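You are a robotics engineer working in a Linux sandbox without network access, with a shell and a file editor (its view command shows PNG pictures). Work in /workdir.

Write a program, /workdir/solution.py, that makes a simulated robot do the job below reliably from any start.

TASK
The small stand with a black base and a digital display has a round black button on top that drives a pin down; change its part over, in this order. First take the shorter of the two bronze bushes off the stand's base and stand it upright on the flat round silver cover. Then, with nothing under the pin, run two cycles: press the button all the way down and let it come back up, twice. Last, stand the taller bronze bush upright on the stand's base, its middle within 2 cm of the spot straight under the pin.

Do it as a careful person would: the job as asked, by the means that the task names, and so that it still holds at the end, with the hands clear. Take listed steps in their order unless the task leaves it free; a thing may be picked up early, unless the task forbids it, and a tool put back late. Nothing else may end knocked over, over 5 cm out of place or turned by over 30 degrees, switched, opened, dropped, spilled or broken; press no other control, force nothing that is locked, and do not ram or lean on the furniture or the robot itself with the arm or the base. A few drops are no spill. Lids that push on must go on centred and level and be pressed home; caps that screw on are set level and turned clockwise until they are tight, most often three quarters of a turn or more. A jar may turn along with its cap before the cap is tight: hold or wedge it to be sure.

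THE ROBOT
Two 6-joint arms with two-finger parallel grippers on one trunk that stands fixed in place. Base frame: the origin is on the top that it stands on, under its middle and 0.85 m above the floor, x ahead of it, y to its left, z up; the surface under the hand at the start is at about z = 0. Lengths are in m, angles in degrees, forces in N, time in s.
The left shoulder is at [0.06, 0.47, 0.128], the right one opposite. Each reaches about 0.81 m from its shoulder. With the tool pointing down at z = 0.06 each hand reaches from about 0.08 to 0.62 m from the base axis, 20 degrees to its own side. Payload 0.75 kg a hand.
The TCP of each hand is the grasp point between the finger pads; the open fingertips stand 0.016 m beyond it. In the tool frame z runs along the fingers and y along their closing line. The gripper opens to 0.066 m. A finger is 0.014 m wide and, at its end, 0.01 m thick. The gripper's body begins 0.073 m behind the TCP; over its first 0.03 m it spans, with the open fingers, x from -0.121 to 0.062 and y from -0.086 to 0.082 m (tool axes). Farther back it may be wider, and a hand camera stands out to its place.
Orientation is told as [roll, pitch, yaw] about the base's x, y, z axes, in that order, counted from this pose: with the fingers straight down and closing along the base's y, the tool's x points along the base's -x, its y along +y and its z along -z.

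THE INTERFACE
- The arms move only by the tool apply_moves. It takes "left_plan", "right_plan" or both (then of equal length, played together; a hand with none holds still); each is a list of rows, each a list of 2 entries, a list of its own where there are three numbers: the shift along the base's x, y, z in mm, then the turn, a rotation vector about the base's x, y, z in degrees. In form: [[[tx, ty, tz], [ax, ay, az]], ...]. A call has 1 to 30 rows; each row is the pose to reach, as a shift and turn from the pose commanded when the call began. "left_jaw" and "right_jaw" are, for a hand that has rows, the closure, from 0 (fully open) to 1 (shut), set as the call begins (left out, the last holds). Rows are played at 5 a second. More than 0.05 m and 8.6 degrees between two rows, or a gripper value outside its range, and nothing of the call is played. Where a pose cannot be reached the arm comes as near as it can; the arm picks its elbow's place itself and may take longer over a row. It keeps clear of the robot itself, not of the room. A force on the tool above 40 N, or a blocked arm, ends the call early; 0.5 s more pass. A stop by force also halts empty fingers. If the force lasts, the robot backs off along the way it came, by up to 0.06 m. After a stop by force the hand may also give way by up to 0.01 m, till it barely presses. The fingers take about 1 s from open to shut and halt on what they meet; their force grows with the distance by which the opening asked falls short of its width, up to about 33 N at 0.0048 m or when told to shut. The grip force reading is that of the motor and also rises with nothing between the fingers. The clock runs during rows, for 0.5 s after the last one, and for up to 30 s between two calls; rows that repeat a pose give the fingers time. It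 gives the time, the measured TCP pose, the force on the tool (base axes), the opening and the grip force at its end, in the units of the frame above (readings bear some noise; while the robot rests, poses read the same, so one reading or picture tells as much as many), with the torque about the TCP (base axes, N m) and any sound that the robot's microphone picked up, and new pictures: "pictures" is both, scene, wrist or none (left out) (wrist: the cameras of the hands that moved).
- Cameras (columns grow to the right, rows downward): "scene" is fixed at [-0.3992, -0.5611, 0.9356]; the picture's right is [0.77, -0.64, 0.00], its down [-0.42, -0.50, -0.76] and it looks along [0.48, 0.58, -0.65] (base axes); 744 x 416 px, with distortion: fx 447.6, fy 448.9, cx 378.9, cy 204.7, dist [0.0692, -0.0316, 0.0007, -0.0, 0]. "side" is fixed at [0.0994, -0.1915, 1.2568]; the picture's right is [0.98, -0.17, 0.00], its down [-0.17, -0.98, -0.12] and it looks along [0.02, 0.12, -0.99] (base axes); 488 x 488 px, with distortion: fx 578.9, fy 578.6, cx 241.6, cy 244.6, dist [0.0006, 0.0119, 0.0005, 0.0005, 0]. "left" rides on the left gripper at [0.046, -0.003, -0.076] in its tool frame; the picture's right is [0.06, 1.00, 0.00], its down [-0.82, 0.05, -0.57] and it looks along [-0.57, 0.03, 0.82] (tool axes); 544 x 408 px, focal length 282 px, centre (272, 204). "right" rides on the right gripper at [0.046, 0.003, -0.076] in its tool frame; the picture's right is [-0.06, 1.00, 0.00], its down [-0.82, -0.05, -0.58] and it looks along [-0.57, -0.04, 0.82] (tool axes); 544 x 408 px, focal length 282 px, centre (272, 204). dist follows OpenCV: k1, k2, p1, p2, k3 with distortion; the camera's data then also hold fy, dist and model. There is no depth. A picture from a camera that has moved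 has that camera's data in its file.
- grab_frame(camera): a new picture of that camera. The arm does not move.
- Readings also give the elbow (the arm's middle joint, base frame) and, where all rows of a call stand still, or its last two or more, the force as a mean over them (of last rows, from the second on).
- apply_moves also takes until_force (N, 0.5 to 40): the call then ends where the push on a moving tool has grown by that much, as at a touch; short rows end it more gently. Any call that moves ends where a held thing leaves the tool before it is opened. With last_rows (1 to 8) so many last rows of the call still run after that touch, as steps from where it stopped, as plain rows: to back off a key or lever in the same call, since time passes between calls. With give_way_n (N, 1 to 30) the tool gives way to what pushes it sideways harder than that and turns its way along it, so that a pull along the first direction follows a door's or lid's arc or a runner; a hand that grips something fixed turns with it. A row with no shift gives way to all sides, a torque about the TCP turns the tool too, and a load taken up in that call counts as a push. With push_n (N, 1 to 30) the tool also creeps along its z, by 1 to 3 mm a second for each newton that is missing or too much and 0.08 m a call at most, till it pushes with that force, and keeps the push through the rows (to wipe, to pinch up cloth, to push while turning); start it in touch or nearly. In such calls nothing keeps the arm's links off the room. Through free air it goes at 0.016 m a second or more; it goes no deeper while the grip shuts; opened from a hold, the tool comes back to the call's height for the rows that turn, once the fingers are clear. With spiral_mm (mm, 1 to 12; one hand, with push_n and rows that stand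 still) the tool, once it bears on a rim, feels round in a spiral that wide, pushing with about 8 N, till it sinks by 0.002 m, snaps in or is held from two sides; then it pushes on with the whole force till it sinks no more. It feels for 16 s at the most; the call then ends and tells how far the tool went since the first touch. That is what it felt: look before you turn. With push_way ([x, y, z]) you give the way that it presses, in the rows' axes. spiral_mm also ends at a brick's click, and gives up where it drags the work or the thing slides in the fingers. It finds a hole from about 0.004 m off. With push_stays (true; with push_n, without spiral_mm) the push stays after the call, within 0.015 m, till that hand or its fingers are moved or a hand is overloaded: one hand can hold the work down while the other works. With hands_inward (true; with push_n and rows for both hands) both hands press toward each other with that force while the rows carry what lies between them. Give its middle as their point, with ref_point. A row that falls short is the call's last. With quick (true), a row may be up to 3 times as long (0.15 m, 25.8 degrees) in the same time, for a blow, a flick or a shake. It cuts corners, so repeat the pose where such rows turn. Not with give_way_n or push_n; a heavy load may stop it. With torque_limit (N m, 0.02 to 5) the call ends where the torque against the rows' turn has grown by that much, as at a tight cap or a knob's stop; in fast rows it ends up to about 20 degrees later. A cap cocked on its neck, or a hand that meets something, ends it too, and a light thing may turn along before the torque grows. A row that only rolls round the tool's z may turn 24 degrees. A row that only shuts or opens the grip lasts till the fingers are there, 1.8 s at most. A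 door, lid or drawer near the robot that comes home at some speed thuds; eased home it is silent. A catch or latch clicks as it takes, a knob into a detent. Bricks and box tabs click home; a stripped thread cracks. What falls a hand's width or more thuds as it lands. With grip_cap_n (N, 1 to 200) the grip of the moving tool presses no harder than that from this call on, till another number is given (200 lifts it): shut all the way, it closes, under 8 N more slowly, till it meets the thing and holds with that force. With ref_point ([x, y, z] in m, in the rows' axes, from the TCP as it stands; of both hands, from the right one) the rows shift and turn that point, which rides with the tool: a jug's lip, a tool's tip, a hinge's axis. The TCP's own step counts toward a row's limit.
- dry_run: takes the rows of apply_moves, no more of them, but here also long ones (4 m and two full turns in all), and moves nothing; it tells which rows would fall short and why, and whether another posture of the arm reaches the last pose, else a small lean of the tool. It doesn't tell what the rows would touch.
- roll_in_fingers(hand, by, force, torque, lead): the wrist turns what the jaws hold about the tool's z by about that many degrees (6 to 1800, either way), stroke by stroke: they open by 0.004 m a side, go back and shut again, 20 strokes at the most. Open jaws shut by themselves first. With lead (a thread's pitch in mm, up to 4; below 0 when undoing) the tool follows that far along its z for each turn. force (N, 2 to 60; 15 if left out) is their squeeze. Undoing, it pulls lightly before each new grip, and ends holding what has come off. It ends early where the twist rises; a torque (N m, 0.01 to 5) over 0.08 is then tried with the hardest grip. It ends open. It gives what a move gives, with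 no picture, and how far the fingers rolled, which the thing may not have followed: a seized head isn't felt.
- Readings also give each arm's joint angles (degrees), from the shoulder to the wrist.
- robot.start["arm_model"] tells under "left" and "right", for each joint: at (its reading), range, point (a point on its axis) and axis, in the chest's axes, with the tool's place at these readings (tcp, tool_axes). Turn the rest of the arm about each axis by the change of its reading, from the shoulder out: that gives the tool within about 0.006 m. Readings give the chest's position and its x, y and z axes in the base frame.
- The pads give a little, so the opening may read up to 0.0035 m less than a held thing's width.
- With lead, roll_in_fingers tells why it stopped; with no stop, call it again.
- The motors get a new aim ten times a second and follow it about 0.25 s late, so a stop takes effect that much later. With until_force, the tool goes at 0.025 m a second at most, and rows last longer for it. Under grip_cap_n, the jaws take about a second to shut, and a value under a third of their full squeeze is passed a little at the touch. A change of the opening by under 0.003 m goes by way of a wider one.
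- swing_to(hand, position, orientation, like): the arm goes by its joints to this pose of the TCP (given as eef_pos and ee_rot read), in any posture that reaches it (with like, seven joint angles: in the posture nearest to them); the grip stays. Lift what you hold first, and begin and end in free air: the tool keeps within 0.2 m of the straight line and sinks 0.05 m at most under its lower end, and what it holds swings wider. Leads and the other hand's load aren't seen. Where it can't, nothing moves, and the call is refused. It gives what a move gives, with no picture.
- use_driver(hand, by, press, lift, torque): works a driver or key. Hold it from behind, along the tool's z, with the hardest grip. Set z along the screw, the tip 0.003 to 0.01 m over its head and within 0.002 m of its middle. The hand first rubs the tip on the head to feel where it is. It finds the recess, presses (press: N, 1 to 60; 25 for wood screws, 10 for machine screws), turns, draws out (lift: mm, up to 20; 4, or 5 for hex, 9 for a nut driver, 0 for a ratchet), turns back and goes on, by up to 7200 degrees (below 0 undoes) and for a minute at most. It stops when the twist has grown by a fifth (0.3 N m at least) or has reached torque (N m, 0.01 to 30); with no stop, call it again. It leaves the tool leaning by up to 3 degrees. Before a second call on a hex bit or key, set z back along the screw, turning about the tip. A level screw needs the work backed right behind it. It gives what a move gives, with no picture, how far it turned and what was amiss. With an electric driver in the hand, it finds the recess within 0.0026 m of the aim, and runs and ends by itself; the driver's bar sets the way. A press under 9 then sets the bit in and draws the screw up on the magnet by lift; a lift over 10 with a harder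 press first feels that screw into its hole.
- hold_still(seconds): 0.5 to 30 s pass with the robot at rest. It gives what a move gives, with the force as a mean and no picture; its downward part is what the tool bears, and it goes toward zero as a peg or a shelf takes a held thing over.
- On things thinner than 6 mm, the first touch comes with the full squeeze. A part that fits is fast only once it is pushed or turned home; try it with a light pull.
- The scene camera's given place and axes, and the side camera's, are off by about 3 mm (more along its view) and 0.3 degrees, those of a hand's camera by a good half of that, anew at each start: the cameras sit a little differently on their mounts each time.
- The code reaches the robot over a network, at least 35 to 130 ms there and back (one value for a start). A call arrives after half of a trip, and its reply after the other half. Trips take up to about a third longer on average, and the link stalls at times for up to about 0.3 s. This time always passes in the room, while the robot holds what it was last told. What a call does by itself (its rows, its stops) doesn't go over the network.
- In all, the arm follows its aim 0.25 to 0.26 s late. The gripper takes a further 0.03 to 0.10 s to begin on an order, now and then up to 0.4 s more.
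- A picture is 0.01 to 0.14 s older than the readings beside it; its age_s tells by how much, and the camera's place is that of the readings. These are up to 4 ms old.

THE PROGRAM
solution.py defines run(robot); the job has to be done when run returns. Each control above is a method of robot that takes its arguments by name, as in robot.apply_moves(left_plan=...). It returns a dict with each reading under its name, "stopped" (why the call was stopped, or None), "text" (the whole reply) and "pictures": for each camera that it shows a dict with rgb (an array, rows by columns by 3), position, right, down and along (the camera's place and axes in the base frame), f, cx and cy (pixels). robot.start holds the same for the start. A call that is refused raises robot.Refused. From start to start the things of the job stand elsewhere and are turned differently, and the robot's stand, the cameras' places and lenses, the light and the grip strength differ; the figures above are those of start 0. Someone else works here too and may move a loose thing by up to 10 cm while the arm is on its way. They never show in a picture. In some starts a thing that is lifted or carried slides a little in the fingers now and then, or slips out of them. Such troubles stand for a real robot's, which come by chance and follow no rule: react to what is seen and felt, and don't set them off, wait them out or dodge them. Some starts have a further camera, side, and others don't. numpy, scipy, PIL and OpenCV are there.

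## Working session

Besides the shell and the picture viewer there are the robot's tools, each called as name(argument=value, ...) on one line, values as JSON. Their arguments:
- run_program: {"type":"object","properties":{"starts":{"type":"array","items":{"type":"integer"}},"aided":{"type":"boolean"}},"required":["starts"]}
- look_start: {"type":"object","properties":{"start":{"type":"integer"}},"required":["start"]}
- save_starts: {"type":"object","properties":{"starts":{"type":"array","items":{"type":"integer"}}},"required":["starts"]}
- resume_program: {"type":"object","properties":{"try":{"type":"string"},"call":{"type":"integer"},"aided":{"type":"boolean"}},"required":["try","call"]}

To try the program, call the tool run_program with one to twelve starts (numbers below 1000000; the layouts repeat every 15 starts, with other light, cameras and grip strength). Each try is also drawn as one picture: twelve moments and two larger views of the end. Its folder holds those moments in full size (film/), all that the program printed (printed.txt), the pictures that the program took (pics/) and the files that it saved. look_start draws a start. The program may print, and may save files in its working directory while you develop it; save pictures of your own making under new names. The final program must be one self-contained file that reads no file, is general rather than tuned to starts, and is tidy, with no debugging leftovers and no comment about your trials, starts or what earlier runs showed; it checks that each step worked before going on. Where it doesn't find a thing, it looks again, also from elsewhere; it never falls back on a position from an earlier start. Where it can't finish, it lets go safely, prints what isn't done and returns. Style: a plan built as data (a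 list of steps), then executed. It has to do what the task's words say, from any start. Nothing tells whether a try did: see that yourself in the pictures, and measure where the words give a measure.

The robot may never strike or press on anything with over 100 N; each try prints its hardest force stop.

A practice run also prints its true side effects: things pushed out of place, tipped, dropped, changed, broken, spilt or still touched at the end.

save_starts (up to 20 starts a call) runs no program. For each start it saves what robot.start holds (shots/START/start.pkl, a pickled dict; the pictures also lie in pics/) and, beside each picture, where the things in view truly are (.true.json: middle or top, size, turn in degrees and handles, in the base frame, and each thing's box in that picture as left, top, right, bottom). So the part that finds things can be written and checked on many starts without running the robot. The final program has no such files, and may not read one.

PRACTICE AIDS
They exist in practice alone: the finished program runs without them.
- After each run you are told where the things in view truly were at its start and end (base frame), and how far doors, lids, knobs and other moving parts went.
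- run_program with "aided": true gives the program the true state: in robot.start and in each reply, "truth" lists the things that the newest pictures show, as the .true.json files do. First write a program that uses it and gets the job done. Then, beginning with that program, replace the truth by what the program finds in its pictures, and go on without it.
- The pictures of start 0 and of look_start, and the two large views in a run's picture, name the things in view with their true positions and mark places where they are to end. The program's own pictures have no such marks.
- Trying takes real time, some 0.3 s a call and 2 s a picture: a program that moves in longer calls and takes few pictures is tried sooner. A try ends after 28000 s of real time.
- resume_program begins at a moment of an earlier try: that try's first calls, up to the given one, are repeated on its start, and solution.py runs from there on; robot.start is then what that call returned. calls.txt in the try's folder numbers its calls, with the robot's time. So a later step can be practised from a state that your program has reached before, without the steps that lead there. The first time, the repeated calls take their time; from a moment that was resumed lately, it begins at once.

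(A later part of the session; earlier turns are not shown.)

```bash
cd /workdir; cat src/d_planner.py
```

```text
# ------------------------------------------------------------------ planning

# Ways to hold a bush: how much wider than it the fingers come in, how far beyond the TCP its axis lies,
# how high over its foot they grip, the hand's leans, and the degrees between the headings that are tried.
Style = namedtuple("Style", "play depth height leans spacing")
# The first lean passes under the stand's head, yet keeps the hand's camera off the bench.
FIRM = Style(0.027, 0.0, {"short": 0.021, "tall": 0.031}, (63, 55, 45, 30, 10, -27, -35), 10)
# A pinch with the fingertips is for tight corners.
PINCH = Style(0.012, 0.009, {"short": 0.028, "tall": 0.031},
              (70, 66, 62, 55, 48, 40, 33, 20, 5, -10, -20, -30, -40), 5)
PRESS_LEAN = 50
FINGERTIP = np.array([0.006, 0, 0.016])          # the edge of the shut fingers that presses
LEAST_ROOM = 0.15
QUARTERS = np.arange(0, 360, 90)


def grips(arms, name, frame, styles=(FIRM, PINCH)):
    """The grips that might be had on a bush in this pose: across it, or on its ends where it lies."""
    height = BUSH_HEIGHT[name]
    if standing(frame):
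        poses = [pose([0, 0, height / 2], turn(0, 180 * (frame[2, 2] < 0)))]
    else:        # the fingers take it toward its top, as they would if it stood
        poses = [pose([(height / 2 - FIRM.height[name]) * attitude[0, 2], 0, BUSH_RADIUS], attitude)
                 for attitude in turn(2, QUARTERS) @ turn(1, 90)]
    for style in styles:
        for lean, bush, arm in itertools.product(style.leans, poses, arms):
            tips = (FINGERTIP[2] - style.depth) * np.cos(np.radians(lean))
            level = max(style.height[name] if standing(frame) else BUSH_RADIUS, 0.011 + tips)
            hold = pose([0, 0, style.depth]) @ np.linalg.inv(hand_pose([0, 0, level, 0, lean])) @ bush
            width = height if abs(hold[1, 2]) > 0.5 else 2 * BUSH_RADIUS
            yield Grip(arm, name, style, lean, hold, min(width + style.play, OPEN))


class Grip(namedtuple("Grip", "arm name style lean hold opening")):
    """An arm's grip on a bush; the hold is the pose of the bush in the tool frame."""

    def ways(self, frame):
        """The waypoints at which the hand would have this grip on a bush in this pose."""
        headings = np.arange(0, 360, self.style.spacing) if standing(frame) else bearing(frame[:3, 2]) + QUARTERS
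        ways = holding_way(frame, self.hold, wrap(headings)[:, None], wrap(self.lean + QUARTERS)).reshape(-1, 5)
        return ways[((hand_pose(ways) @ self.hold)[:, :3, 2] @ frame[:3, 2] > 0.7) & (np.abs(ways[:, 4] - 15) < 58)]

    def open_lane(self, way):
        """The way in with open fingers: a far look, a near look, there."""
        return [shifted(withdrawn(way, 0.115), lean=-10 * (way[..., 4] > 40)), withdrawn(way, 0.06), way]

    def loaded_lane(self, way):
        """The way in with the bush: a far look, a near look, just above."""
        if self.style is PINCH:
            return [withdrawn(way, distance) for distance in (0.115, 0.06, 0.02)]
        share = np.sin(np.radians(way[..., 4])) / np.sin(np.radians(FIRM.leans[0]))
        return [shifted(way, 0.11 * share, 0.11 - 0.078 * abs(share)),
                shifted(way, 0.055 * share, 0.055 - 0.038 * abs(share)), shifted(way, 0, 0.01)]

    def room(self, way, solids):
        """The clearance of both lanes."""
        return np.minimum(clearance(self.arm, self.open_lane(way), solids, opening=self.opening),
                          clearance(self.arm, self.loaded_lane(way), solids, load_spheres(self.name, self.hold)))


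def press_lane(stand, heading):
    """The way in to the button: a look, behind and above, just above, pressed home."""
    way = holding_way(stand @ pose([0, 0, BUTTON_TOP]), pose(FINGERTIP), heading, PRESS_LEAN)
    return [shifted(way, 0.11, -0.055), shifted(way, 0.06, 0.02), shifted(way, 0, 0.02),
            shifted(way, 0, -STROKE)]


def holding_way(frame, hold, heading, lean):
    """The waypoints at which the hand brings the origin of the hold to that of the frame."""
    way = np.stack(np.broadcast_arrays(*frame[:3, 3], heading, lean), -1)
    way[..., :3] -= hand_pose(way)[..., :3, :3] @ hold[:3, 3]
    return way


def load_spheres(name, hold):
    """Spheres along the rims of a held bush."""
    ring = (BUSH_RADIUS - 0.004) * turn(2, np.arange(0, 360, 45))[..., 0]
    rims = np.vstack([ring + [0, 0, end * (BUSH_HEIGHT[name] / 2 - 0.007)] for end in (-1, 1)])
    return np.c_[carry(hold, rims), np.full(len(rims), 0.003)]


def path_room(arm, joints, solids, load=None, opening=OPEN):
    """The least share of its margin that a path of joint angles leaves to any solid or limit, up to 1."""
    least = np.minimum(arm.ease(joints), 1.0)
    centres, radii = arm.spheres(np.nan_to_num(joints), opening if load is None else 2 * BUSH_RADIUS, load)
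    for solid in solids:
        if np.any(least > 0):
            least = np.minimum(least, (solid.distance(centres) - radii).min((0, -1)) / solid.margin)
    return least


def clearance(arm, ways, solids, load=None, opening=OPEN):
    """The same through waypoints; each may be an array of them, for as many paths."""
    return path_room(arm, arm.solve(densify(ways)), solids, load, opening)


def detours(arm, start, end, loaded):
    """Paths between two postures that stray ever more: of the level hand and of the joints by turns."""
    random, first, last = np.random.default_rng(0), arm.way(start), arm.way(end)
    level = loaded and abs(first[4] - last[4]) < 45       # a load keeps its attitude, unless it is to be turned over
    for boldness in np.linspace(0, 1, 200) ** 0.5:
        change = np.r_[last[:3] - first[:3], wrap(last[3] - first[3]), last[4] - first[4]]
        if abs(change[3]) > 90 and random.random() < min(boldness, 0.5):
            change[3] -= np.copysign(360, change[3])
        shares = np.sort(random.random(2))[:, None]
        strays = random.normal(size=(2, 5)) * [0.1, 0.1, 0.16, 50, 0 if level else 25] * boldness
        strays[:, 2] = np.abs(strays[:, 2])
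        path = arm.solve(densify([first, *(first + shares * change + strays), first + change]))
        if arm.ease(np.vstack([start, path, end])) > 0:
            yield joint_path([start, *path, end])
        strays = (random.normal(size=(2, 6)) * [25, 15, 20, 35, 25, 35] - [0, 15, 15, 0, 0, 0]) * boldness
        path = joint_path([start, *(start + shares * (end - start) + strays), end])
        ups = arm.forward(path)[2][:, 2, :3]
        if (path[:, 4] * arm.bend > 0).all() and not (level and (ups @ ups[-1]).min() < 0.85):
            yield path


def routes(arm, start, end, solids, load=None):
    """Passable paths between two postures: roomy and direct ones first, then tight ones."""
    wanted, tight = 0.9 * min(path_room(arm, np.array([joints]), solids, load) for joints in (start, end)), []
    for path in detours(arm, start, end, load is not None):
        room = path_room(arm, path[::2], solids, load)
        if room >= max(wanted, 0.05):
            yield path
        elif room >= 0.5:
            tight.append((room, path))
    yield from (path for _, path in sorted(tight, key=lambda entry: -entry[0]))


Site = namedtuple("Site", "merit room way joints")
Leg = namedtuple("Leg", "merit grip pick put target")


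class Planner:
    """Chooses the grip and the headings with which to move one bush."""

    def __init__(self, solids, failures):
        self.solids, self.failures, self.known = solids, failures, {}
        self.refused = []        # the postures to which the robot found no way

    def sites(self, grip, frame):
        """The ways in which a grip can take or leave the bush at a pose."""
        arm, ways = grip.arm, grip.ways(frame)
        if len(ways):
            ways = ways[clearance(arm, [ways], self.solids, opening=grip.opening) >= LEAST_ROOM]
        for way, room in zip(ways, grip.room(ways, self.solids) if len(ways) else []):
            failed = sum(np.all(np.abs(way - other) < [0.02, 0.02, 0.02, 15, 5]) for other in self.failures)
            end_on = way[4] < 20 if standing(frame) else way[4] > 40      # the camera sees the bush less well
            joints = arm.solve([way])
            merit = room + 0.05 * min(arm.ease(joints), 2) - abs(way[3]) / 900 - 0.25 * failed - 0.08 * end_on
            yield Site(merit, room, way, joints)

    def roomy(self, grip, frame, need):
        """Those that leave the room needed, best first."""
        key = (id(grip), frame.tobytes())
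            self.known[key] = sorted(self.sites(grip, frame), key=lambda site: -site.merit)
        return [site for site in self.known[key]
                if site.room >= need and all(np.abs(site.joints - other).max() > 12 for other in self.refused)]

    def direct(self, choice, start, targets, need):
        """Legs from the start to one of the targets, best first; with no start the bush is held."""
        legs = []
        for grip in choice:
            picks = [Site(1, 1, None, grip.arm.aimed)] if start is None else self.roomy(grip, start, need)
            for index, target in enumerate(targets if picks else []):
                puts = self.roomy(grip, target, need)
                cost = 0.15 * (index > 0) + 0.1 * (grip.arm.parked + (grip.arm.bend > 0))
                for pick, put in itertools.product(picks, puts):
                    twist = max(np.abs(pick.joints - put.joints).max() - 60, 0) / 400
                    merit = min(pick.merit, put.merit + 0.1) + 0.1 * (pick.merit + put.merit) - cost - twist
                    legs.append(Leg(merit, grip, pick.way, put.way, target))
                if puts and puts[0].room > 0.7:
                    break
            if any(leg.merit > 0.95 for leg in legs):
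                break
        return sorted(legs, key=lambda leg: -leg.merit)

    def legs(self, choice, start, targets, stopovers):
        """Legs toward the targets: direct ones, else to a stopover from which another grip goes on.

        Pinches and tight places are tried only after firm grips with room to spare.
        """
        for pinches, need in ((False, 0.5), (True, 0.5), (True, 0.3), (True, LEAST_ROOM)):
            allowed = [grip for grip in choice if pinches or grip.style is FIRM]
            if start is not None:
                allowed = [grip for grip in allowed if self.roomy(grip, start, need)]
            yield from self.direct(allowed, start, targets, need)[:4]
            for onward, places in stopovers if allowed else []:
                able = [grip for grip in onward if any(self.roomy(grip, target, need) for target in targets[:4])]
                for place in places:
                    if not targets or any(self.roomy(grip, place, 0.7) for grip in able):
                        yield from self.direct(allowed, start, [place], need)[:1]
```

```bash
cd /workdir; cat src/e_job.py
```

```text
# ----------------------------------------------------------------------- job

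# How far from the middle of its goal a bush may stand: just after it is set down, and at the end.
TOLERANCE = {"cover": (0.04, 0.05), "stand": (0.012, 0.02)}
WORDS = {"stand": "stand", "cover": "cover", "short": "shorter bush", "tall": "taller bush"}
Load = namedtuple("Load", "name grip hold")


class Job:
    """The robot at work: looking, moving bushes and pressing the button."""

    def __init__(self, robot):
        self.robot, self.world = robot, World()
        self.arms = [Arm(robot, side) for side in ("right", "left")]
        self.cameras = {name: None for name in ("scene", "side") if name in robot.start["pictures"]}
        self.arm = None          # the one that is out of its rest
        self.load = None         # the bush that it holds
        self.aim = None          # the grasp or release under way
        self.failures = []       # those that went wrong
        self.goals = {}          # where the bushes taken up so far belong
        self.placed = set()      # those that the hand's camera saw standing there
        self.display = None      # how the display reads with the button up
        self.presses = 0         # those that reached the button's stop

    # looking

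    def picture(self, camera):
        return self.robot.grab_frame(camera=camera)["pictures"][camera]

    def fixed_view(self, camera):
        first = self.cameras[camera] is None
        if first:
            self.cameras[camera] = Estimate(FIXED_CAMERA_DOUBT)
        view = View(self.picture(camera), self.cameras[camera])
        for arm in self.arms:
            view.blot_out(*arm.spheres(arm.joints(), arm.read("opening")))
        if self.load:
            view.blot_out(self.load_pose()[None, :3, 3], [0.035])
        if first:
            mast = fit(view, MAST, pose(), EXACT, 1, count=300, blur=4)
            if mast.score > 0.45 and mast.seen > 0.5 and np.linalg.norm(mast.step) < 2.5:
                view.learn(mast)
        return view

    def hand_view(self):
        self.arm.drift()
        return View(self.picture(self.arm.side), self.arm.offsets, self.arm)

    def lookouts(self):
        """Views from elsewhere: the fixed ones with the arms out of the way, then the hands' own."""
        self.park()
        yield [self.fixed_view(camera) for camera in self.cameras]
        for posture, arm in itertools.product(Arm.LOOKOUTS, self.arms):
            self.unpark(arm, 1)
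            arm.swing(posture[None])
            view = self.hand_view()
            mast = fit(view, MAST, pose(), EXACT, 1)
            if mast.score > 0.6 and mast.seen > 0.5:
                view.learn(mast)
            yield [view]

    def survey(self, *needed, afresh=False):
        """Bring the places of all things up to date, and look from elsewhere for needed ones that are lost.

        Afresh, the same goes for those whose known place is merely hidden.
        """
        world, elsewhere = self.world, self.lookouts()
        unseen = [name for name in SHAPES if not (self.load and name == self.load.name)]
        views = [self.fixed_view(camera) for camera in self.cameras]
        while views:
            unseen = [name for name in unseen if not world.locate(name, views)]
            if "stand" in world.places and not world.neighbours:
                world.note_neighbours(views)
            sought = set(needed).intersection(unseen if afresh else world.lost)
            views = next(elsewhere, None) if sought and not self.load else None
        missing = [WORDS[name] for name in needed if name in world.lost]
        if missing:
            raise Trouble("cannot see the " + " or the ".join(missing))

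    def load_pose(self):
        return self.arm.pose() @ self.load.hold

    def measure_load(self, view):
        """See how the bush lies in the fingers; returns how far it has slid since the last look."""
        name, _, hold = self.load
        found = fit(view, SHAPES[name], self.load_pose(), [0.003, 0.003, 0.007, 3, 3, 0], count=600, blur=10)
        if found.score < 0.4:
            return 0.0
        place = (np.linalg.inv(self.arm.pose()) @ found.frame)[:3, 3]
        self.load = self.load._replace(hold=pose(place, hold[:3, :3]))
        return np.linalg.norm(place - hold[:3, 3])

    def sight(self, view, name, doubts):
        """Fit a thing near where it was, with ever more doubt about it and the hand till it shows clearly."""
        held = [SHAPES[self.load.name][0].solid.moved(self.load_pose())] if self.load else []
        place, blockers, sightings = self.world.places[name], self.world.solids([name]) + held, []

        def merit(sighting):
            return sighting.score * (sighting.seen > 0.25) - 0.05 * max(np.linalg.norm(sighting.step) - 2.5, 0)

        for shift, looseness in doubts:
            doubt = level_doubt(shift, 2000 * min(shift, 0.015) * (not standing(place)))
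            sightings.append(fit(view, SHAPES[name], place, doubt, looseness, blockers, 1500, 10))
            if merit(sightings[-1]) > 0.78 or (name == "stand" and sightings[-1].seen < 0.3):
                break
        if name != "stand" and max(map(merit, sightings)) < 0.65:
            sightings += self.world.search(name, view, blockers)
        return max(enumerate(sightings), key=lambda entry: merit(entry[1]) - 0.04 * min(entry[0], 2))[1]

    def look(self, *names, arrived=False):
        """Measure the hand, its load and the named things by the hand's camera; returns the view.

        When the hand has just arrived, the stand, wherever it shows, tells most about it.
        """
        view = self.hand_view()
        if self.load:
            self.measure_load(view)
        if arrived or "stand" in names:
            stand = self.sight(view, "stand", [(0, 1), (0, 1.7), (0, 2.8)])
            if stand.score > 0.62 and stand.seen > 0.4:
                view.learn(stand)
            elif arrived and "stand" in names:
                raise Trouble("the stand is not where it was")
        for name in names:
            if name not in (None, "stand"):
                doubts = [(0.008, 1), (0.015, 1.7), (0.04, 1)] if arrived else [(0.004, 1), (0.04, 1), (0.015, 1.7)]
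                found = self.sight(view, name, doubts)
                if found.score > (0.7 if name == "cover" else 0.56 - 0.14 * found.seen) and found.seen > 0.25:
                    view.learn(found)
                    self.world.note(name, found.frame)
                    self.world.read_label(name, view)
                elif name == "cover":        # it shows better from above
                    self.survey(name, afresh=True)
                else:
                    self.world.lost.add(name)
                    raise Trouble(f"the {WORDS[name]} is not where it was")
        return view

    # getting about

    def obstacles(self, *without):
        feet = [post(*arm.shoulder[:2], height, radius) for arm in self.arms
                for height, radius in (((0, 0.02), 0.11), ((0, 0.075), 0.065))]
        return [BENCH, *feet, *self.world.neighbours, *self.world.solids(without)]

    def load_spheres(self):
        return load_spheres(self.load.name, self.load.hold) if self.load else None

    def travel(self, lane):
        """Go to the first posture of a lane, if the robot can follow all of it; else return False."""
        arm = self.arm
        if arm.ease(lane) > 0:
            for path in itertools.islice(routes(arm, arm.aimed, lane[0], self.obstacles(), self.load_spheres()), 4):
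                if arm.may_follow(np.vstack([path, lane])):
                    arm.follow(path[1:])
                    arm.take_stock()
                    return True
        return False

    def approach(self, lane):
        """The same for a lane of waypoints."""
        return self.travel(self.arm.solve(densify(lane)))

    def park(self):
        """Take the working arm back to its rest, high over its own side of the bench."""
        arm = self.arm
        if arm:
            if not self.travel(arm.hub()[None]):
                raise Trouble(f"the {arm.side} arm finds no way back")
            arm.swing(Arm.REST)
            arm.parked, self.arm = True, None

    def unpark(self, planned, bend):
        arm = next(arm for arm in self.arms if arm.side == planned.side)
        if arm is not self.arm or arm.bend != bend:
            self.park()
            self.arm, arm.parked = arm, False
            arm.swing(Arm.REST)
            if bend < 0:
                arm.swing(Arm.READY)

    def candidates(self):
        """The arms as they would be with their wrists bent either way, the handiest first."""
        return [arm.imagined(bend) for bend in (-1, 1) for arm in sorted(self.arms, key=lambda arm: arm.parked)]

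    def visit(self, arm, lane):
        """Bring an empty hand to the start of a lane; returns whether it got there."""
        self.unpark(arm, arm.bend)
        self.arm.set_jaws(OPEN)
        return self.approach(lane)

    def inspect(self, name):
        """Look at a bush from close by: from one side, or from all that can be reached till its label shows."""
        for heading in range(0, 360, 60):
            ways = [shifted(np.r_[self.world.places[name][:3, 3], wrap(heading), lean], 0.06, 0.03) for lean in (25, 5)]
            options = itertools.product(sorted(self.candidates(), key=lambda arm: arm is not self.arm), ways)
            if any(clearance(arm, [way], self.obstacles()) > 0.5 and self.visit(arm, [way]) for arm, way in options):
                self.look(name, arrived=True)
                if name not in self.world.unread:
                    return

    def recover(self):
        """After trouble: note a bush that has slipped out, and draw the hand into free air."""
        arm = self.arm
        if self.aim is not None:
            self.failures.append(self.aim)
        self.aim = None
        if not arm:
            return
        arm.send([[[0, 0, 0], [0, 0, 0]]])
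        if self.load and not arm.holds():
            self.world.note_fall(self.load.name, self.load_pose())
            self.load = None
        if not self.load:
            arm.set_jaws(min(max(arm.read("opening"), 2 * BUSH_RADIUS) + PINCH.play, OPEN))
        arm.offsets.loosen(Arm.DRIFT)
        start, solids, load = arm.way(), self.obstacles(), self.load_spheres()
        ends = [withdrawn(start, 0.09)] + [shifted(start, np.copysign(back, start[4]), up)
                                           for back in (0.06, 0.09, 0.03, 0) for up in (0.04, 0.02, 0.07, 0.005)]
        rooms = [sum(clearance(arm, [start + share * (end - start), end], solids, load) for share in (0.2, 0.5, 1))
                 for end in ends]
        if clearance(arm, [start], solids, load) < 0.8:
            arm.go(ends[int(np.argmax(rooms))], step=0.01)

    # moving a bush

    def targets(self, name, goal):
        """Poses in which a bush would stand on its goal, the middle first."""
        if goal is None or goal in self.world.lost:
            return []
        offsets = [np.zeros(3), *(0.025 * turn(2, np.arange(0, 360, 60))[..., 0] if goal == "cover" else [])]
        return [self.world.rested(name, self.world.places[goal][:3, 3] + offset) for offset in offsets]

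    def stopovers(self, name, ends):
        """Points on the bench or the stand's base where a bush may wait for a new grip.

        The nearest come first; or the most open ones, if its label has to be sought.
        """
        stand = self.world.places["stand"]
        grid = np.mgrid[0.04:stand[0, 3] - 0.09:0.04, -0.36:0.37:0.04, 0.03:0.04].reshape(3, -1).T
        points = grid[np.min([solid.distance(grid) for solid in self.obstacles(name)[1:]], 0) > 0.045]
        openness = 0
        if name in self.world.unread:
            openness = np.min([solid.distance(points) for solid in self.obstacles(name, "cover")[1:]], 0)
        else:
            points = np.vstack([points, carry(stand, np.array([(-0.04, y, 0) for y in (-0.05, 0, 0.05)]))])
        costs = sum(np.linalg.norm(points[:, :2] - end[:2, 3], axis=1) for end in ends) - 12 * openness
        return points[np.argsort(costs)[:32]]

    def legs(self, name, goal):
        """Ways to bring a bush to its goal, or nearer to it; each is asked for only if the last one failed.

        A bush that is not upright may be laid down on the way, and is stood in the open to find its top.
        """
        world, arms, targets = self.world, self.candidates(), self.targets(name, goal)
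        here = self.load_pose() if self.load else world.places[name]
        points = self.stopovers(name, [here, *targets[:1]])
        kinds = [[world.rested(name, point) for point in points]]
        if name in world.unread and targets:
            targets = kinds.pop()
        if here[2, 2] < 0.7:
            kinds.append([world.rested(name, point, axis) for point in points[:20] for axis in range(0, 360, 45)])
        stopovers = [([*grips(arms, name, places[0], [FIRM])], places) for places in kinds if places]
        choice, start = ([self.load.grip], None) if self.load else ([*grips(arms, name, here)], here)
        planner = Planner(self.obstacles(name), self.failures)
        for leg in itertools.islice(planner.legs(choice, start, targets, stopovers), 24):
            yield leg, planner.refused

    def fetch(self, name, goal):
        """Go to a bush with a grip that will serve to bring it on, and pick it up."""
        for (_, grip, pick, put, _), refused in self.legs(name, goal):
            ends = grip.arm.solve([grip.loaded_lane(way)[0] for way in (pick, put)])
            if next(routes(grip.arm, *ends, self.obstacles(name), load_spheres(name, grip.hold)), None) is None:
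                refused.append(grip.arm.solve(put))
            elif self.visit(grip.arm, grip.open_lane(pick)):
                return self.pick(grip._replace(arm=self.arm), pick)
            else:
                refused.append(grip.arm.solve(pick))
        self.inspect(name)
        raise Trouble(f"there is no way to take the {WORDS[name]}")

    def pick(self, grip, way):
        arm, name, world = grip.arm, grip.name, self.world
        planned_room = grip.room(way, self.obstacles(name))

        def aim(arrived=False):
            self.look(name, arrived=arrived)
            self.aim = None
            ways = [other for other in grip.ways(world.places[name]) if abs(other[4] - way[4]) < 1]
            fresh = min(ways, key=lambda other: abs(wrap(other[3] - way[3])), default=None)
            if fresh is None or np.linalg.norm(fresh[:3] - way[:3]) > 0.035 or abs(wrap(fresh[3] - way[3])) > 30:
                raise Trouble(f"the {WORDS[name]} lies otherwise than planned")
            if grip.room(fresh, self.obstacles(name)) < min(0.3, planned_room - 0.12):
                raise Trouble(f"there is no room to take the {WORDS[name]} this way")
            self.aim = fresh
            return fresh

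        near = grip.open_lane(aim(arrived=True))[1]
        arm.set_jaws(grip.opening)
        arm.go(near, step=0.008)
        arm.creep(withdrawn(aim(), 0.01))
        self.placed.discard(name)
        for may_regrip in (grip.style is FIRM, grip.style is FIRM, False):
            arm.creep(aim())
            arm.set_jaws(0)
            if not arm.holds():
                raise Trouble(f"the fingers did not close on the {WORDS[name]}")
            self.load, place = Load(name, grip, grip.hold), world.places.pop(name)
            arm.go(grip.loaded_lane(self.aim)[2], step=0.004)
            if self.measure_load(self.hand_view()) < 0.007 or not may_regrip:
                break
            print(f"the {WORDS[name]} slid in the fingers; gripping it anew")
            self.set_down(place, *self.aim[3:])
        arm.go(*grip.loaded_lane(self.aim)[1::-1], step=0.012)
        self.aim = None

    def set_down(self, target, heading, lean):
        """Lower the held bush from just above its target until it stands, and let go."""
        name, grip, hold = self.load
        if abs(self.arm.lower(holding_way(target, hold, heading, lean), 0.0035)) > 0.014:
            raise Trouble(f"the {WORDS[name]} did not come to rest where it should")
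        self.world.places[name] = target
        self.load = None
        self.arm.set_jaws(grip.opening)

    def deliver(self, goal):
        """Carry the held bush to its goal, or to a stopover, and stand it there."""
        name, grip, hold = self.load
        for leg, refused in self.legs(name, goal):
            if self.approach(grip.loaded_lane(holding_way(leg.target, hold, *leg.put[3:]))):
                final = any(np.allclose(leg.target, target) for target in self.targets(name, goal))
                return self.put(goal if final else None, leg.target, leg.put)
            refused.append(self.arm.solve(leg.put))
        raise Trouble(f"there is no way to set the {WORDS[name]} down")

    def put(self, goal, target, way):
        arm, world, (name, grip, _) = self.arm, self.world, self.load
        self.aim, planned = way, world.places.get(goal)
        for stage in (1, 2):
            self.look(goal, arrived=stage == 1)
            if goal and apart(world.places[goal], planned) > 0.03:
                raise Trouble(f"the {goal} has moved")
            spot = world.rested(name, target[:3, 3] + (world.places[goal] - planned)[:3, 3]) if goal else target
            arm.go(grip.loaded_lane(holding_way(spot, self.load.hold, *way[3:]))[stage], step=0.008)
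        self.look()
        self.set_down(spot, *way[3:])
        arm.go(*grip.open_lane(np.r_[arm.way()[:3], way[3:]])[1::-1], step=0.012)
        arm.set_jaws(OPEN)
        self.aim = None
        self.look(name, goal, arrived=True)
        if goal:
            if not self.stands_on(name, goal, TOLERANCE[goal][0]):
                raise Trouble(f"the {WORDS[name]} does not stand where it should")
            self.placed.add(name)

    def stands_on(self, name, goal, tolerance):
        place = self.world.places[name]
        return place[2, 2] > 0.98 and apart(place, self.world.places[goal]) <= tolerance

    def move(self, name, goal):
        """One stage of standing a bush on its goal; returns whether it now stands there."""
        self.goals[name] = goal
        if self.load:
            self.survey()
            self.deliver(goal)
        else:
            self.survey(*SHAPES if not self.world.places else (name, goal))
            if name in self.world.unread and standing(self.world.places[name]):
                self.inspect(name)
                self.world.unread.discard(name)
            self.fetch(name, goal)
        return name in self.placed

    def in_order(self):
        """Whether the bushes placed so far are still there; if not, work on the first that isn't."""
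        if not self.load:
            self.survey(*SHAPES)
            self.placed = {name for name in self.placed
                           if self.stands_on(name, self.goals[name], TOLERANCE[self.goals[name]][1])}
        astray = [self.load.name] if self.load else [name for name in self.goals if name not in self.placed]
        if astray:
            self.move(astray[0], self.goals[astray[0]])
        return not astray

    # pressing the button

    def read_display(self):
        """The display's face, as the hand's camera sees it from in front of the stand."""
        view = self.look("stand", arrived=True)
        grid = np.mgrid[0:1, -0.85:0.85:48j, -0.75:0.75:16j].reshape(3, -1).T * DISPLAY.half
        face = view.sample(view.pixels(carry(self.world.places["stand"] @ DISPLAY.frame, grid))[None], LIGHT)
        return cv2.GaussianBlur(face.reshape(48, 16), (0, 0), 0.8).ravel()

    def face_button(self):
        """Bring a hand in front of the button; returns its heading."""
        stand, solids, options = self.world.places["stand"], self.obstacles("pin", "button"), []
        for arm, heading in itertools.product([arm.imagined(-1) for arm in self.arms], range(-40, 41, 10)):
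            room = clearance(arm, press_lane(stand, heading), solids)
            if room > 0.3:
                options.append((room - abs(heading) / 200 - 0.3 * arm.parked, arm, heading))
        for _, arm, heading in sorted(options, key=lambda option: -option[0])[:6]:
            if self.visit(arm, press_lane(stand, heading)):
                return heading
        raise Trouble("there is no way to the button")

    def press(self, lane):
        """From in front of the button, press it down to its stop and come back."""
        arm, (away, behind, above, pressed) = self.arm, lane
        arm.set_jaws(0)
        arm.go(behind, above, step=0.012)
        arm.creep(above)
        try:
            stop = arm.lower(pressed, 0.006)
            if abs(stop) > 0.009:
                raise Trouble(f"the finger came to rest {stop:+.3f} m from the button's stop")
            self.presses += 1
        finally:
            arm.go(above, step=0.012)
            arm.go(behind, away)
        arm.set_jaws(OPEN)

    def cycle(self, number):
        """With nothing under the pin, press the button and see that it comes back up."""
        if not self.in_order():
            return False
        stand = self.world.places["stand"]
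        for name in BUSH_HEIGHT:
            if apart(self.world.places[name], stand) < 0.055:
                raise Trouble(f"the {WORDS[name]} is under the pin")
        lane = press_lane(stand, self.face_button())
        if self.presses < number:
            self.display = self.read_display()
            self.press(lane)
        for _ in range(3):
            if np.corrcoef(self.display, self.read_display())[0, 1] > 0.75:
                return True
            self.robot.hold_still(seconds=1.5)
        raise Trouble("the display does not show that the button came back up")

    # ending

    def finish(self):
        """With the hands clear, see that both bushes stand where they belong."""
        if len(self.placed) == len(self.goals):
            self.park()
        return self.in_order() and not self.arm

    def let_go(self):
        """Stand a held bush on the bench and take the arm away."""
        if self.load:
            self.deliver(None)
        self.park()
        return True

    def attempt(self, action, *arguments, troubles=8):
        """Repeat an action until it tells that it is done, recovering from trouble on the way."""
        for _ in range(4 * troubles):
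            try:
                if action(self, *arguments):
                    return True
            except (Trouble, self.robot.Refused) as trouble:
                print("Trouble:", trouble)
                troubles -= 1
                try:
                    self.recover()
                except (Trouble, self.robot.Refused) as trouble:
                    print("Trouble:", trouble)
                if not troubles:
                    break
        return False


Step = namedtuple("Step", "words action arguments")
PLAN = [
    Step("stand the shorter bush on the cover", Job.move, ("short", "cover")),
    Step("run the first cycle", Job.cycle, (1,)),
    Step("run the second cycle", Job.cycle, (2,)),
    Step("stand the taller bush under the pin", Job.move, ("tall", "stand")),
    Step("clear the hands and check both bushes", Job.finish, ()),
]


def run(robot):
    job = Job(robot)
    for index, step in enumerate(PLAN):
        if not job.attempt(step.action, *step.arguments):
            job.attempt(Job.let_go, troubles=3)
            print("Not done:", "; ".join(step.words for step in PLAN[index:]))
            return
        print("Done:", step.words)
```

```bash
cd /workdir; python3 dev/sum.py 024_start12 e; python3 dev/sum.py 024_start4 e; cat dev/z_log.py; cat dev/z_edge.py; ls runs/024_start12*; ls dev
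```

```text
024_start12 
  PICK short right r0.79 h0. l63. [2:st.89 sh.90(-5,0,0)] [3:sh.76(-6,-0,0)] [4:sh.87(-6,-0,0)] [5:sh.90(-6,-0,0)] 
  !! harness: dropped 
  PICK short right r1.00 h89.422 l10. [9:st.59 sh.91(-2,-1,0)] labe-0.0 
  !! the shorter bush lies otherwise than planned 
  PICK short right r1.00 h-73.642 l10. [11:sh.80(-4,5,0)] labe0.0 [12:sh.85(-4,5,0)] labe0.0 [13:sh.86(-3,4,0)] labe-0.0 [14:sh.91(-4,4,0)] 
  PUT None h45. l10. [16:sh.89(-2,2,2)] [17:sh.91(-2,1,2)] [18:sh.90(-1,2,2)] lowe0.6 [19:st.73 sh.83(-3,-2,0)] labe0.0 
  PICK short right r1.00 h135.847 l-35. [21:sh.77(-2,-2,0)] labe-0.0 [22:sh.75(-3,-1,0)] labe-0.0 [23:sh.79(-3,-1,0)] labe-0.0 [24:sh.72(-3,0,-0)] 
  PUT None h-60. l55. [26:sh.71(-7,1,-3)] [27:sh.73(-7,1,-2)] [28:sh.74(-5,-0,-2)] lowe-2.1 [29:sh.93(-6,0,0)] labe-0.0 
  INSPECT short [31:st.60 sh.92(-6,-2,0)] labe-0.0 [32:sh.93(-6,-0,0)] labe-0.0 
  PICK short right r0.79 h10. l55. [33:st.74 sh.79(-6,-2,0)] [34:sh.81(-6,-2,0)] [35:sh.78(-6,-2,0)] [36:sh.77(-6,-2,0)] 
  PUT cover h0. l55. [38:sh.81(-7,-6,-1) st.69 co.94(-7,-3,0)] [39:sh.74(-7,-4,0) co.91(-7,-3,0)] [40:sh.72(-7,-3,-0)] lowe-0.6 [41:st.73 sh.93(-6,-4,0) co.95(-6,-4,0)] 
  PICK tall left r0.60 h-70. l63. [43:st.72 ta.91(1,-2,0)] [44:ta.87(0,-2,0)] [45:ta.85(0,-2,0)] [46:ta.79(0,-2,-0)] 
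  !! harness: dropped 
  PICK tall left r0.57 h-76.384 l10. [50:ta.84(-8,-2,0)] labe0.0 [51:ta.90(-8,-2,0)] labe0.0 [52:ta.87(-7,-2,0)] labe0.0 [53:ta.88(-7,-2,0)] 
  PUT None h45. l10. [55:ta.90(-1,-2,-1)] [56:ta.92(-1,-2,-1)] [57:ta.91(-2,-1,-1)] lowe-1.3 [58:ta.91(-3,-3,0)] labe0.0 
  PICK tall left r1.00 h134.68 l-27. [60:ta.87(-2,0,0)] labe0.0 [61:ta.89(-2,0,0)] labe-0.0 [62:ta.83(-2,-0,0)] labe0.0 [63:ta.83(-2,0,0)] 
  PUT None h-30. l63. [65:ta.90(-2,0,-1)] [66:ta.89(-2,-0,-2)] [67:ta.85(-3,-1,-2)] lowe-1.8 [68:st.64 ta.91(-3,-1,0)] labe0.0 
  INSPECT tall [70:ta.83(-3,-1,0)] labe0.0 [71:ta.83(-1,-1,0)] labe0.0 [72:ta.93(-1,0,0)] labe-0.0 [73:ta.91(-2,1,0)] labe-1.0 
  PICK tall left* r1.00 h0. l66. [74:ta.91(-0,-1,0)] [75:ta.94(-2,-1,0)] [76:ta.88(-1,-1,0)] [77:ta.90(-2,-1,-0)] 
  PUT None h-45. l-24. [79:ta.91(-4,-2,-1)] [80:ta.89(-4,-2,-0)] [81:ta.90(-4,-2,-1)] lowe-1.0 [82:ta.89(-5,-2,0)] 
  PICK tall left r1.00 h135.049 l-27. [84:ta.81(-4,-2,0)] [85:ta.80(-4,-2,0)] [86:ta.83(-3,-1,0)] [87:ta.82(-3,-2,0)] 
  PUT stand h-20. l63. [89:ta.80(-7,-5,-1) st.83] [90:ta.79(-7,-1,-2) st.87] [91:ta.78(-7,-1,-1)] lowe-0.8 [92:st.85 ta.89(-6,0,0)]
024_start4 
  PICK short right r0.79 h0. l63. [2:st.83 sh.86(1,-2,0)] [3:sh.82(1,-1,0)] 
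  !! the shorter bush lies otherwise than planned 
  INSPECT short [5:st.77 sh.52(-57,-72,-42)] labe0.0 [6:st.65 sh.76(-47,418,-42)] labe0.0 
  !! there is no way to take the shorter bush 
  INSPECT short 
  !! there is no way to take the shorter bush 
  INSPECT short 
  !! there is no way to take the shorter bush 
  INSPECT short 
  !! there is no way to take the shorter bush 
  INSPECT short 
  !! there is no way to take the shorter bush 
  INSPECT short 
  !! there is no way to take the shorter bush 
  INSPECT short 
  !! there is no way to take the shorter bush 
  PICK tall right r1.00 h60. l63. [14:ta.82(2,1,0)] [15:ta.90(3,-0,0)] [16:ta.85(3,-1,0)] [17:ta.83(2,-1,-0)] 
  !! harness: dropped 
  PICK tall right r0.72 h4.616 l30. [21:st.85 ta.72(0,-2,0)] labe0.0 [22:ta.72(-2,-3,0)] labe0.0 [23:ta.63(-3,-2,0)] labe-0.0 [24:ta.53(-2,-2,-1)] 
  PUT None h0. l30. [26:ta.55(1,-3,1) st.71] [27:ta.62(-2,-2,2)] [28:ta.65(-3,-1,2)] lowe1.7 [29:st.79 ta.78(-1,-1,0)] labe-0.0 
  PICK tall right r1.00 h-0.882 l-27. [31:ta.91(-1,-1,0)] labe0.0 [32:ta.89(-1,-1,0)] labe0.0 [33:ta.80(-1,-1,0)] labe0.0 [34:ta.75(-1,-2,1)] 
  PUT None h0. l63. [36:ta.87(-2,-3,-0) st.38] [37:ta.82(-2,-3,-1)] [38:ta.78(-2,-1,-1)] lowe-1.2 [39:st.63 ta.85(2,-2,-12)] labe0.0 
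  INSPECT tall [41:st.60 ta.89(3,-2,-12)] labe0.0 [42:ta.88(4,-0,-12)] labe-0.0 [43:ta.90(3,0,-12)] labe-1.0 
  PICK tall right r1.00 h-20. l-35. [44:ta.71(3,-2,-12)] [45:ta.63(5,-2,-12)] [46:ta.52(3,-2,-12)] [47:ta.49(-0,-2,-0)] 
  PUT None h45. l55. [49:ta.48(-12,-7,1)] SLID9.3 [50:ta.43(-14,-7,-1)] [51:ta.27(-13,-8,-1)] lowe0.0 [52:st.93 ta.71(-2,-2,0)] 
  PICK tall left r1.00 h42.715 l-27. [54:ta.77(7,-5,0)] [55:ta.84(7,-5,0)] [56:ta.76(7,-4,0)] [57:ta.72(6,-6,-0)] 
  PUT stand h-20. l63. [59:ta.85(6,-8,2) st.80] [60:ta.80(1,-3,1) st.92] [61:ta.78(-1,-3,-1)] lowe6.0 [62:st.83 ta.75(0,-3,0)] 
  INSPECT short 
  !! there is no way to take the shorter bush 
  INSPECT short 
  !! there is no way to take the shorter bush 
  INSPECT short 
  !! there is no way to take the shorter bush 
  INSPECT short 
  !! there is no way to take the shorter bush 
  INSPECT short 
  !! there is no way to take the shorter bush 
  INSPECT short 
  !! there is no way to take the shorter bush 
  INSPECT short 
  !! there is no way to take the shorter bush 
  INSPECT short 
  !! there is no way to take the shorter bush


# ---- development logging (not part of the final program)
import pickle as _pk, time as _tm, traceback as _tb
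np.set_printoptions(suppress=True, linewidth=200, precision=3)
_L, _T, _S = [], open("log.txt", "w"), dict(pic=None, truth={}, job=None, n=0)
def _w(*a): print(*a, file=_T, flush=True)
def _step(E): return np.r_[E[:3, 3] * 1000, Rotation.from_matrix(E[:3, :3]).as_rotvec(degrees=True)].round(1)
def _see(r):
    for t in r.get("truth", []) or []:
        n = t["name"]
        if n == "bronze bush": _S["truth"]["tilt" + ("tall" if max(t["size"]) > .045 else "short")] = t.get("tilt")
        if n == "bronze bush": _S["truth"]["tall" if max(t["size"]) > .045 else "short"] = np.array(t["centre"])
        if n == "bearing cover": _S["truth"]["cover"] = np.r_[t["centre"][:2], 0]
        if n == "gauge table": _S["truth"]["stand"] = np.r_[t["top"][:2], 0]
def _picture(self, camera):
    r = self.robot.grab_frame(camera=camera); _see(r); _S["n"] += 1
    _S["pic"] = r["pictures"][camera]
    _L.append(dict(n=_S["n"], cam=camera, pic=_S["pic"], truth=dict(_S["truth"]), places=dict(self.world.places), fits=[],
                   reads=[{k: v for k, v in a.reading.items() if k not in ("pictures", "text", "truth", "arm_model")} for a in self.arms],
                   offsets=[a.offsets.value for a in self.arms], load=self.load and (self.load.name, self.load.hold)))
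    _w("pic", _S["n"], camera, "t=%.1f" % r.get("time_s", -1))
    return _S["pic"]
Job.picture = _picture
_fit = fit
def fit(view, parts, frame, doubt, looseness=0.0, blockers=(), count=1500, blur=8):
    f = _fit(view, parts, frame, doubt, looseness, blockers, count, blur)
    name = next((k for k, v in SHAPES.items() if v is parts), parts[0].name)
    tr = _S["truth"].get(name)
    if view.carrier or f.score > .3:
        _w("   fit %-6s %s sc %.2f seen %.2f" % (name, "W" if view.carrier else "F", f.score, f.seen), "at", f.frame[:3, 3], "d", ((f.frame - frame)[:3, 3] * 1000).round(1),
           "tilt %.0f" % tilt(f.frame), *(("step %.1f" % np.linalg.norm(f.step),) if looseness else ()), *(("ERR", ((f.frame[:3, 3] - tr) * 1000).round(1)) if tr is not None else ()))
    e = next((e for e in _L[::-1] if e["n"] == view._n), _L[-1])
    e["fits"].append(dict(name=name, frame0=frame, doubt=doubt, looseness=looseness, blockers=[tuple(b) for b in blockers], count=count, blur=blur, view=view.frame,
                               value=view.errors.value, root=view.errors.root, carrier=view.carrier and view.carrier.side, fit=tuple(f)))
    return f
_vinit = View.__init__
def _vi(self, *a, **k):
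    _vinit(self, *a, **k); self._n = _S["n"]
View.__init__ = _vi
class _Robot:
    def __init__(self, r): self._r = r
    def __getattr__(self, n): return getattr(self._r, n)
    def dry_run(self, **k):
        try: r = self._r.dry_run(**k)
        except self._r.Refused as e:
            _w(" dry REFUSED", str(e)[:300]); raise
        if "short" in r["text"]: _w(" dry", r["text"][:400].replace("\n", " "))
        return r
    def swing_to(self, **k):
        try: return self._r.swing_to(**k)
        except self._r.Refused as e:
            _w(" swing REFUSED", str(e)[:300]); raise
    def apply_moves(self, **k):
        r = self._r.apply_moves(**k)
        if r["stopped"]: _w(" STOPPED", r["stopped"], r["text"][:300].replace("\n", " "))
        return r
def _wrap(cls, name, before=None, after=None):
    old = getattr(cls, name)
    def new(self, *a, **k):
        if before: _w(before(self, *a, **k))
        r = old(self, *a, **k)
        if after: _w(after(self, r, *a, **k))
        return r
    setattr(cls, name, new)
_wrap(Arm, "go", after=lambda s, r, *a, **k: " go %s %s miss %s F %s t=%.1f" % (s.side[0], a[-1], (r * 1000).round(1), s.read("ft_force"), s.reading["time_s"]))
_wrap(Arm, "swing", after=lambda s, r, *a: " swing %s %s" % (s.side[0], s.joints()))
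_wrap(Arm, "set_jaws", after=lambda s, r, *a: " grip %s %s -> %s" % (s.side[0], a[0], s.read("opening")))
_wrap(Arm, "lower", after=lambda s, r, *a: " lower -> %.1f" % (r * 1000))
_wrap(Job, "travel", after=lambda s, r, *a: " travel %s %s F %s t=%.1f" % (r, s.arm.joints(), s.arm.read("ft_force"), s.arm.reading["time_s"]))
_wrap(Arm, "may_follow", after=lambda s, r, *a: " may_go %s" % r)
_wrap(Job, "look", before=lambda s, *a, **k: "LOOK %s %s" % (a, k), after=lambda s, r, *a, **k: "   offsets %s" % s.arm.offsets.value.round(1))
_wrap(Job, "survey", before=lambda s, *a, **k: "SURVEY", after=lambda s, r, *a, **k: "   places %s lost %s" % ({k: v[:3, 3] for k, v in s.world.places.items()}, s.world.lost))
_wrap(Job, "pick", before=lambda s, g, w: "PICK %s %s%s r%.2f %s" % (g.name, g.arm.side, "*" * (g.style is PINCH), g.room(w, s.obstacles(g.name)), w))
_wrap(Job, "put", before=lambda s, g, t, w: "PUT %s %s" % (g, w))
_wrap(Job, "press", before=lambda s, l: "PRESS %s" % l[-1])
_wrap(Job, "recover", before=lambda s: "RECOVER " + _tb.format_exc().strip().splitlines()[-1])
_wrap(Job, "measure_load", after=lambda s, r, v: "   hold %s slid %.1f tilt %.1f" % ((s.load.hold[:3, 3] * 1000).round(1), r * 1000, tilt(s.arm.pose() @ s.load.hold)))
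_wrap(Job, "read_display", after=lambda s, r: "   display %.2f" % (np.corrcoef(r, s.display)[0, 1] if s.display is not None else 9))
_wrap(View, "label_sense", after=lambda s, r, *a: "   label %s" % r)
_wrap(Job, "inspect", before=lambda s, n: "INSPECT %s" % n)
_run = run
def run(robot):
    _see(robot.start)
    try: _run(_Robot(robot))
    finally: _pk.dump(dict(log=_L, start={k: v for k, v in robot.start.items() if k != "pictures"}), open("log.pkl", "wb"))

# ---- development harness: let a bush fall over an edge, to try the recovery
# _DROPS = {layout: [(bush, "stand"/"cover", dx mm, dy mm, z mm), ...]}
def _layout(robot):
    t = _S["truth"]; key = np.r_[t["cover"][:2], t["tall"][:2]]
    return int(np.argmin([np.abs(key - k).sum() for k in _KEYS]))
_deliver = Job.deliver
def _deliver2(job, goal):
    d = _S["drops"]
    if d and job.load.name == d[0][0] and goal and job.load_pose()[2, 2] > .9:
        _, ref, *xyz = d.pop(0); arm = job.arm
        spot = pose(job.world.places[ref][:3, 3] + np.array(xyz) / 1000)
        for h in sorted(range(-100, 140, 10), key=lambda h: abs(h - arm.way()[3])):
            w = holding_way(spot, job.load.hold, h, arm.way()[4])
            if clearance(arm, [w], job.obstacles(), job.load_spheres()) > .4 and job.approach([w]): break
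        else: print("harness: cannot get there")
        print("let fall at", job.load_pose()[:3, 3].round(3))
        arm.set_jaws(OPEN); arm.go(shifted(arm.way(), 0.02, 0.01)); arm.set_jaws(0)
        job.picture("scene"); print("truly", _S["truth"][job.load.name], "tilt", _S["truth"].get("tilt" + job.load.name))
        raise Trouble("harness: dropped")
    return _deliver(job, goal)
Job.deliver = _deliver2
def _run(robot):
    job = _S["job"] = Job(robot); d = _S["drops"] = list(_DROPS[_layout(robot)])
    if _SCENE: job.cameras.pop("side")
    for step in [PLAN[0], PLAN[3], PLAN[4]] if d[-1][0] == "tall" else [PLAN[0]]:
        print(step.words, job.attempt(step.action, *step.arguments))
    job.attempt(Job.let_go)
calls.txt
film
film.png
log.pkl
log.txt
pics
printed.txt
solution.py
ba.py
calib.py
crop.py
e_swing.py
e_truth.py
fr.py
geo.py
lib0.py
logmont.py
m1.png
m2.png
m3.png
mk.py
mont.py
ov.py
rect.py
refit.py
replay.py
sub.py
sum.py
t_box.py
t_col.py
t_cov2.py
t_cover.py
t_covfix.py
t_dims.py
t_fall.py
t_fing.py
t_fixed.py
t_hand.py
t_kin.py
t_label.py
t_map.py
t_mast.py
t_mc.py
t_plan.py
t_refit.py
t_sim.py
t_survey.py
t_sw.py
t_swing.py
t_unwrap.py
t_wrist.py
tab.py
top.py
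vis.py
z_drop.py
z_edge.py
z_hard.py
z_log.py
z_probe.py
zoom.py
```

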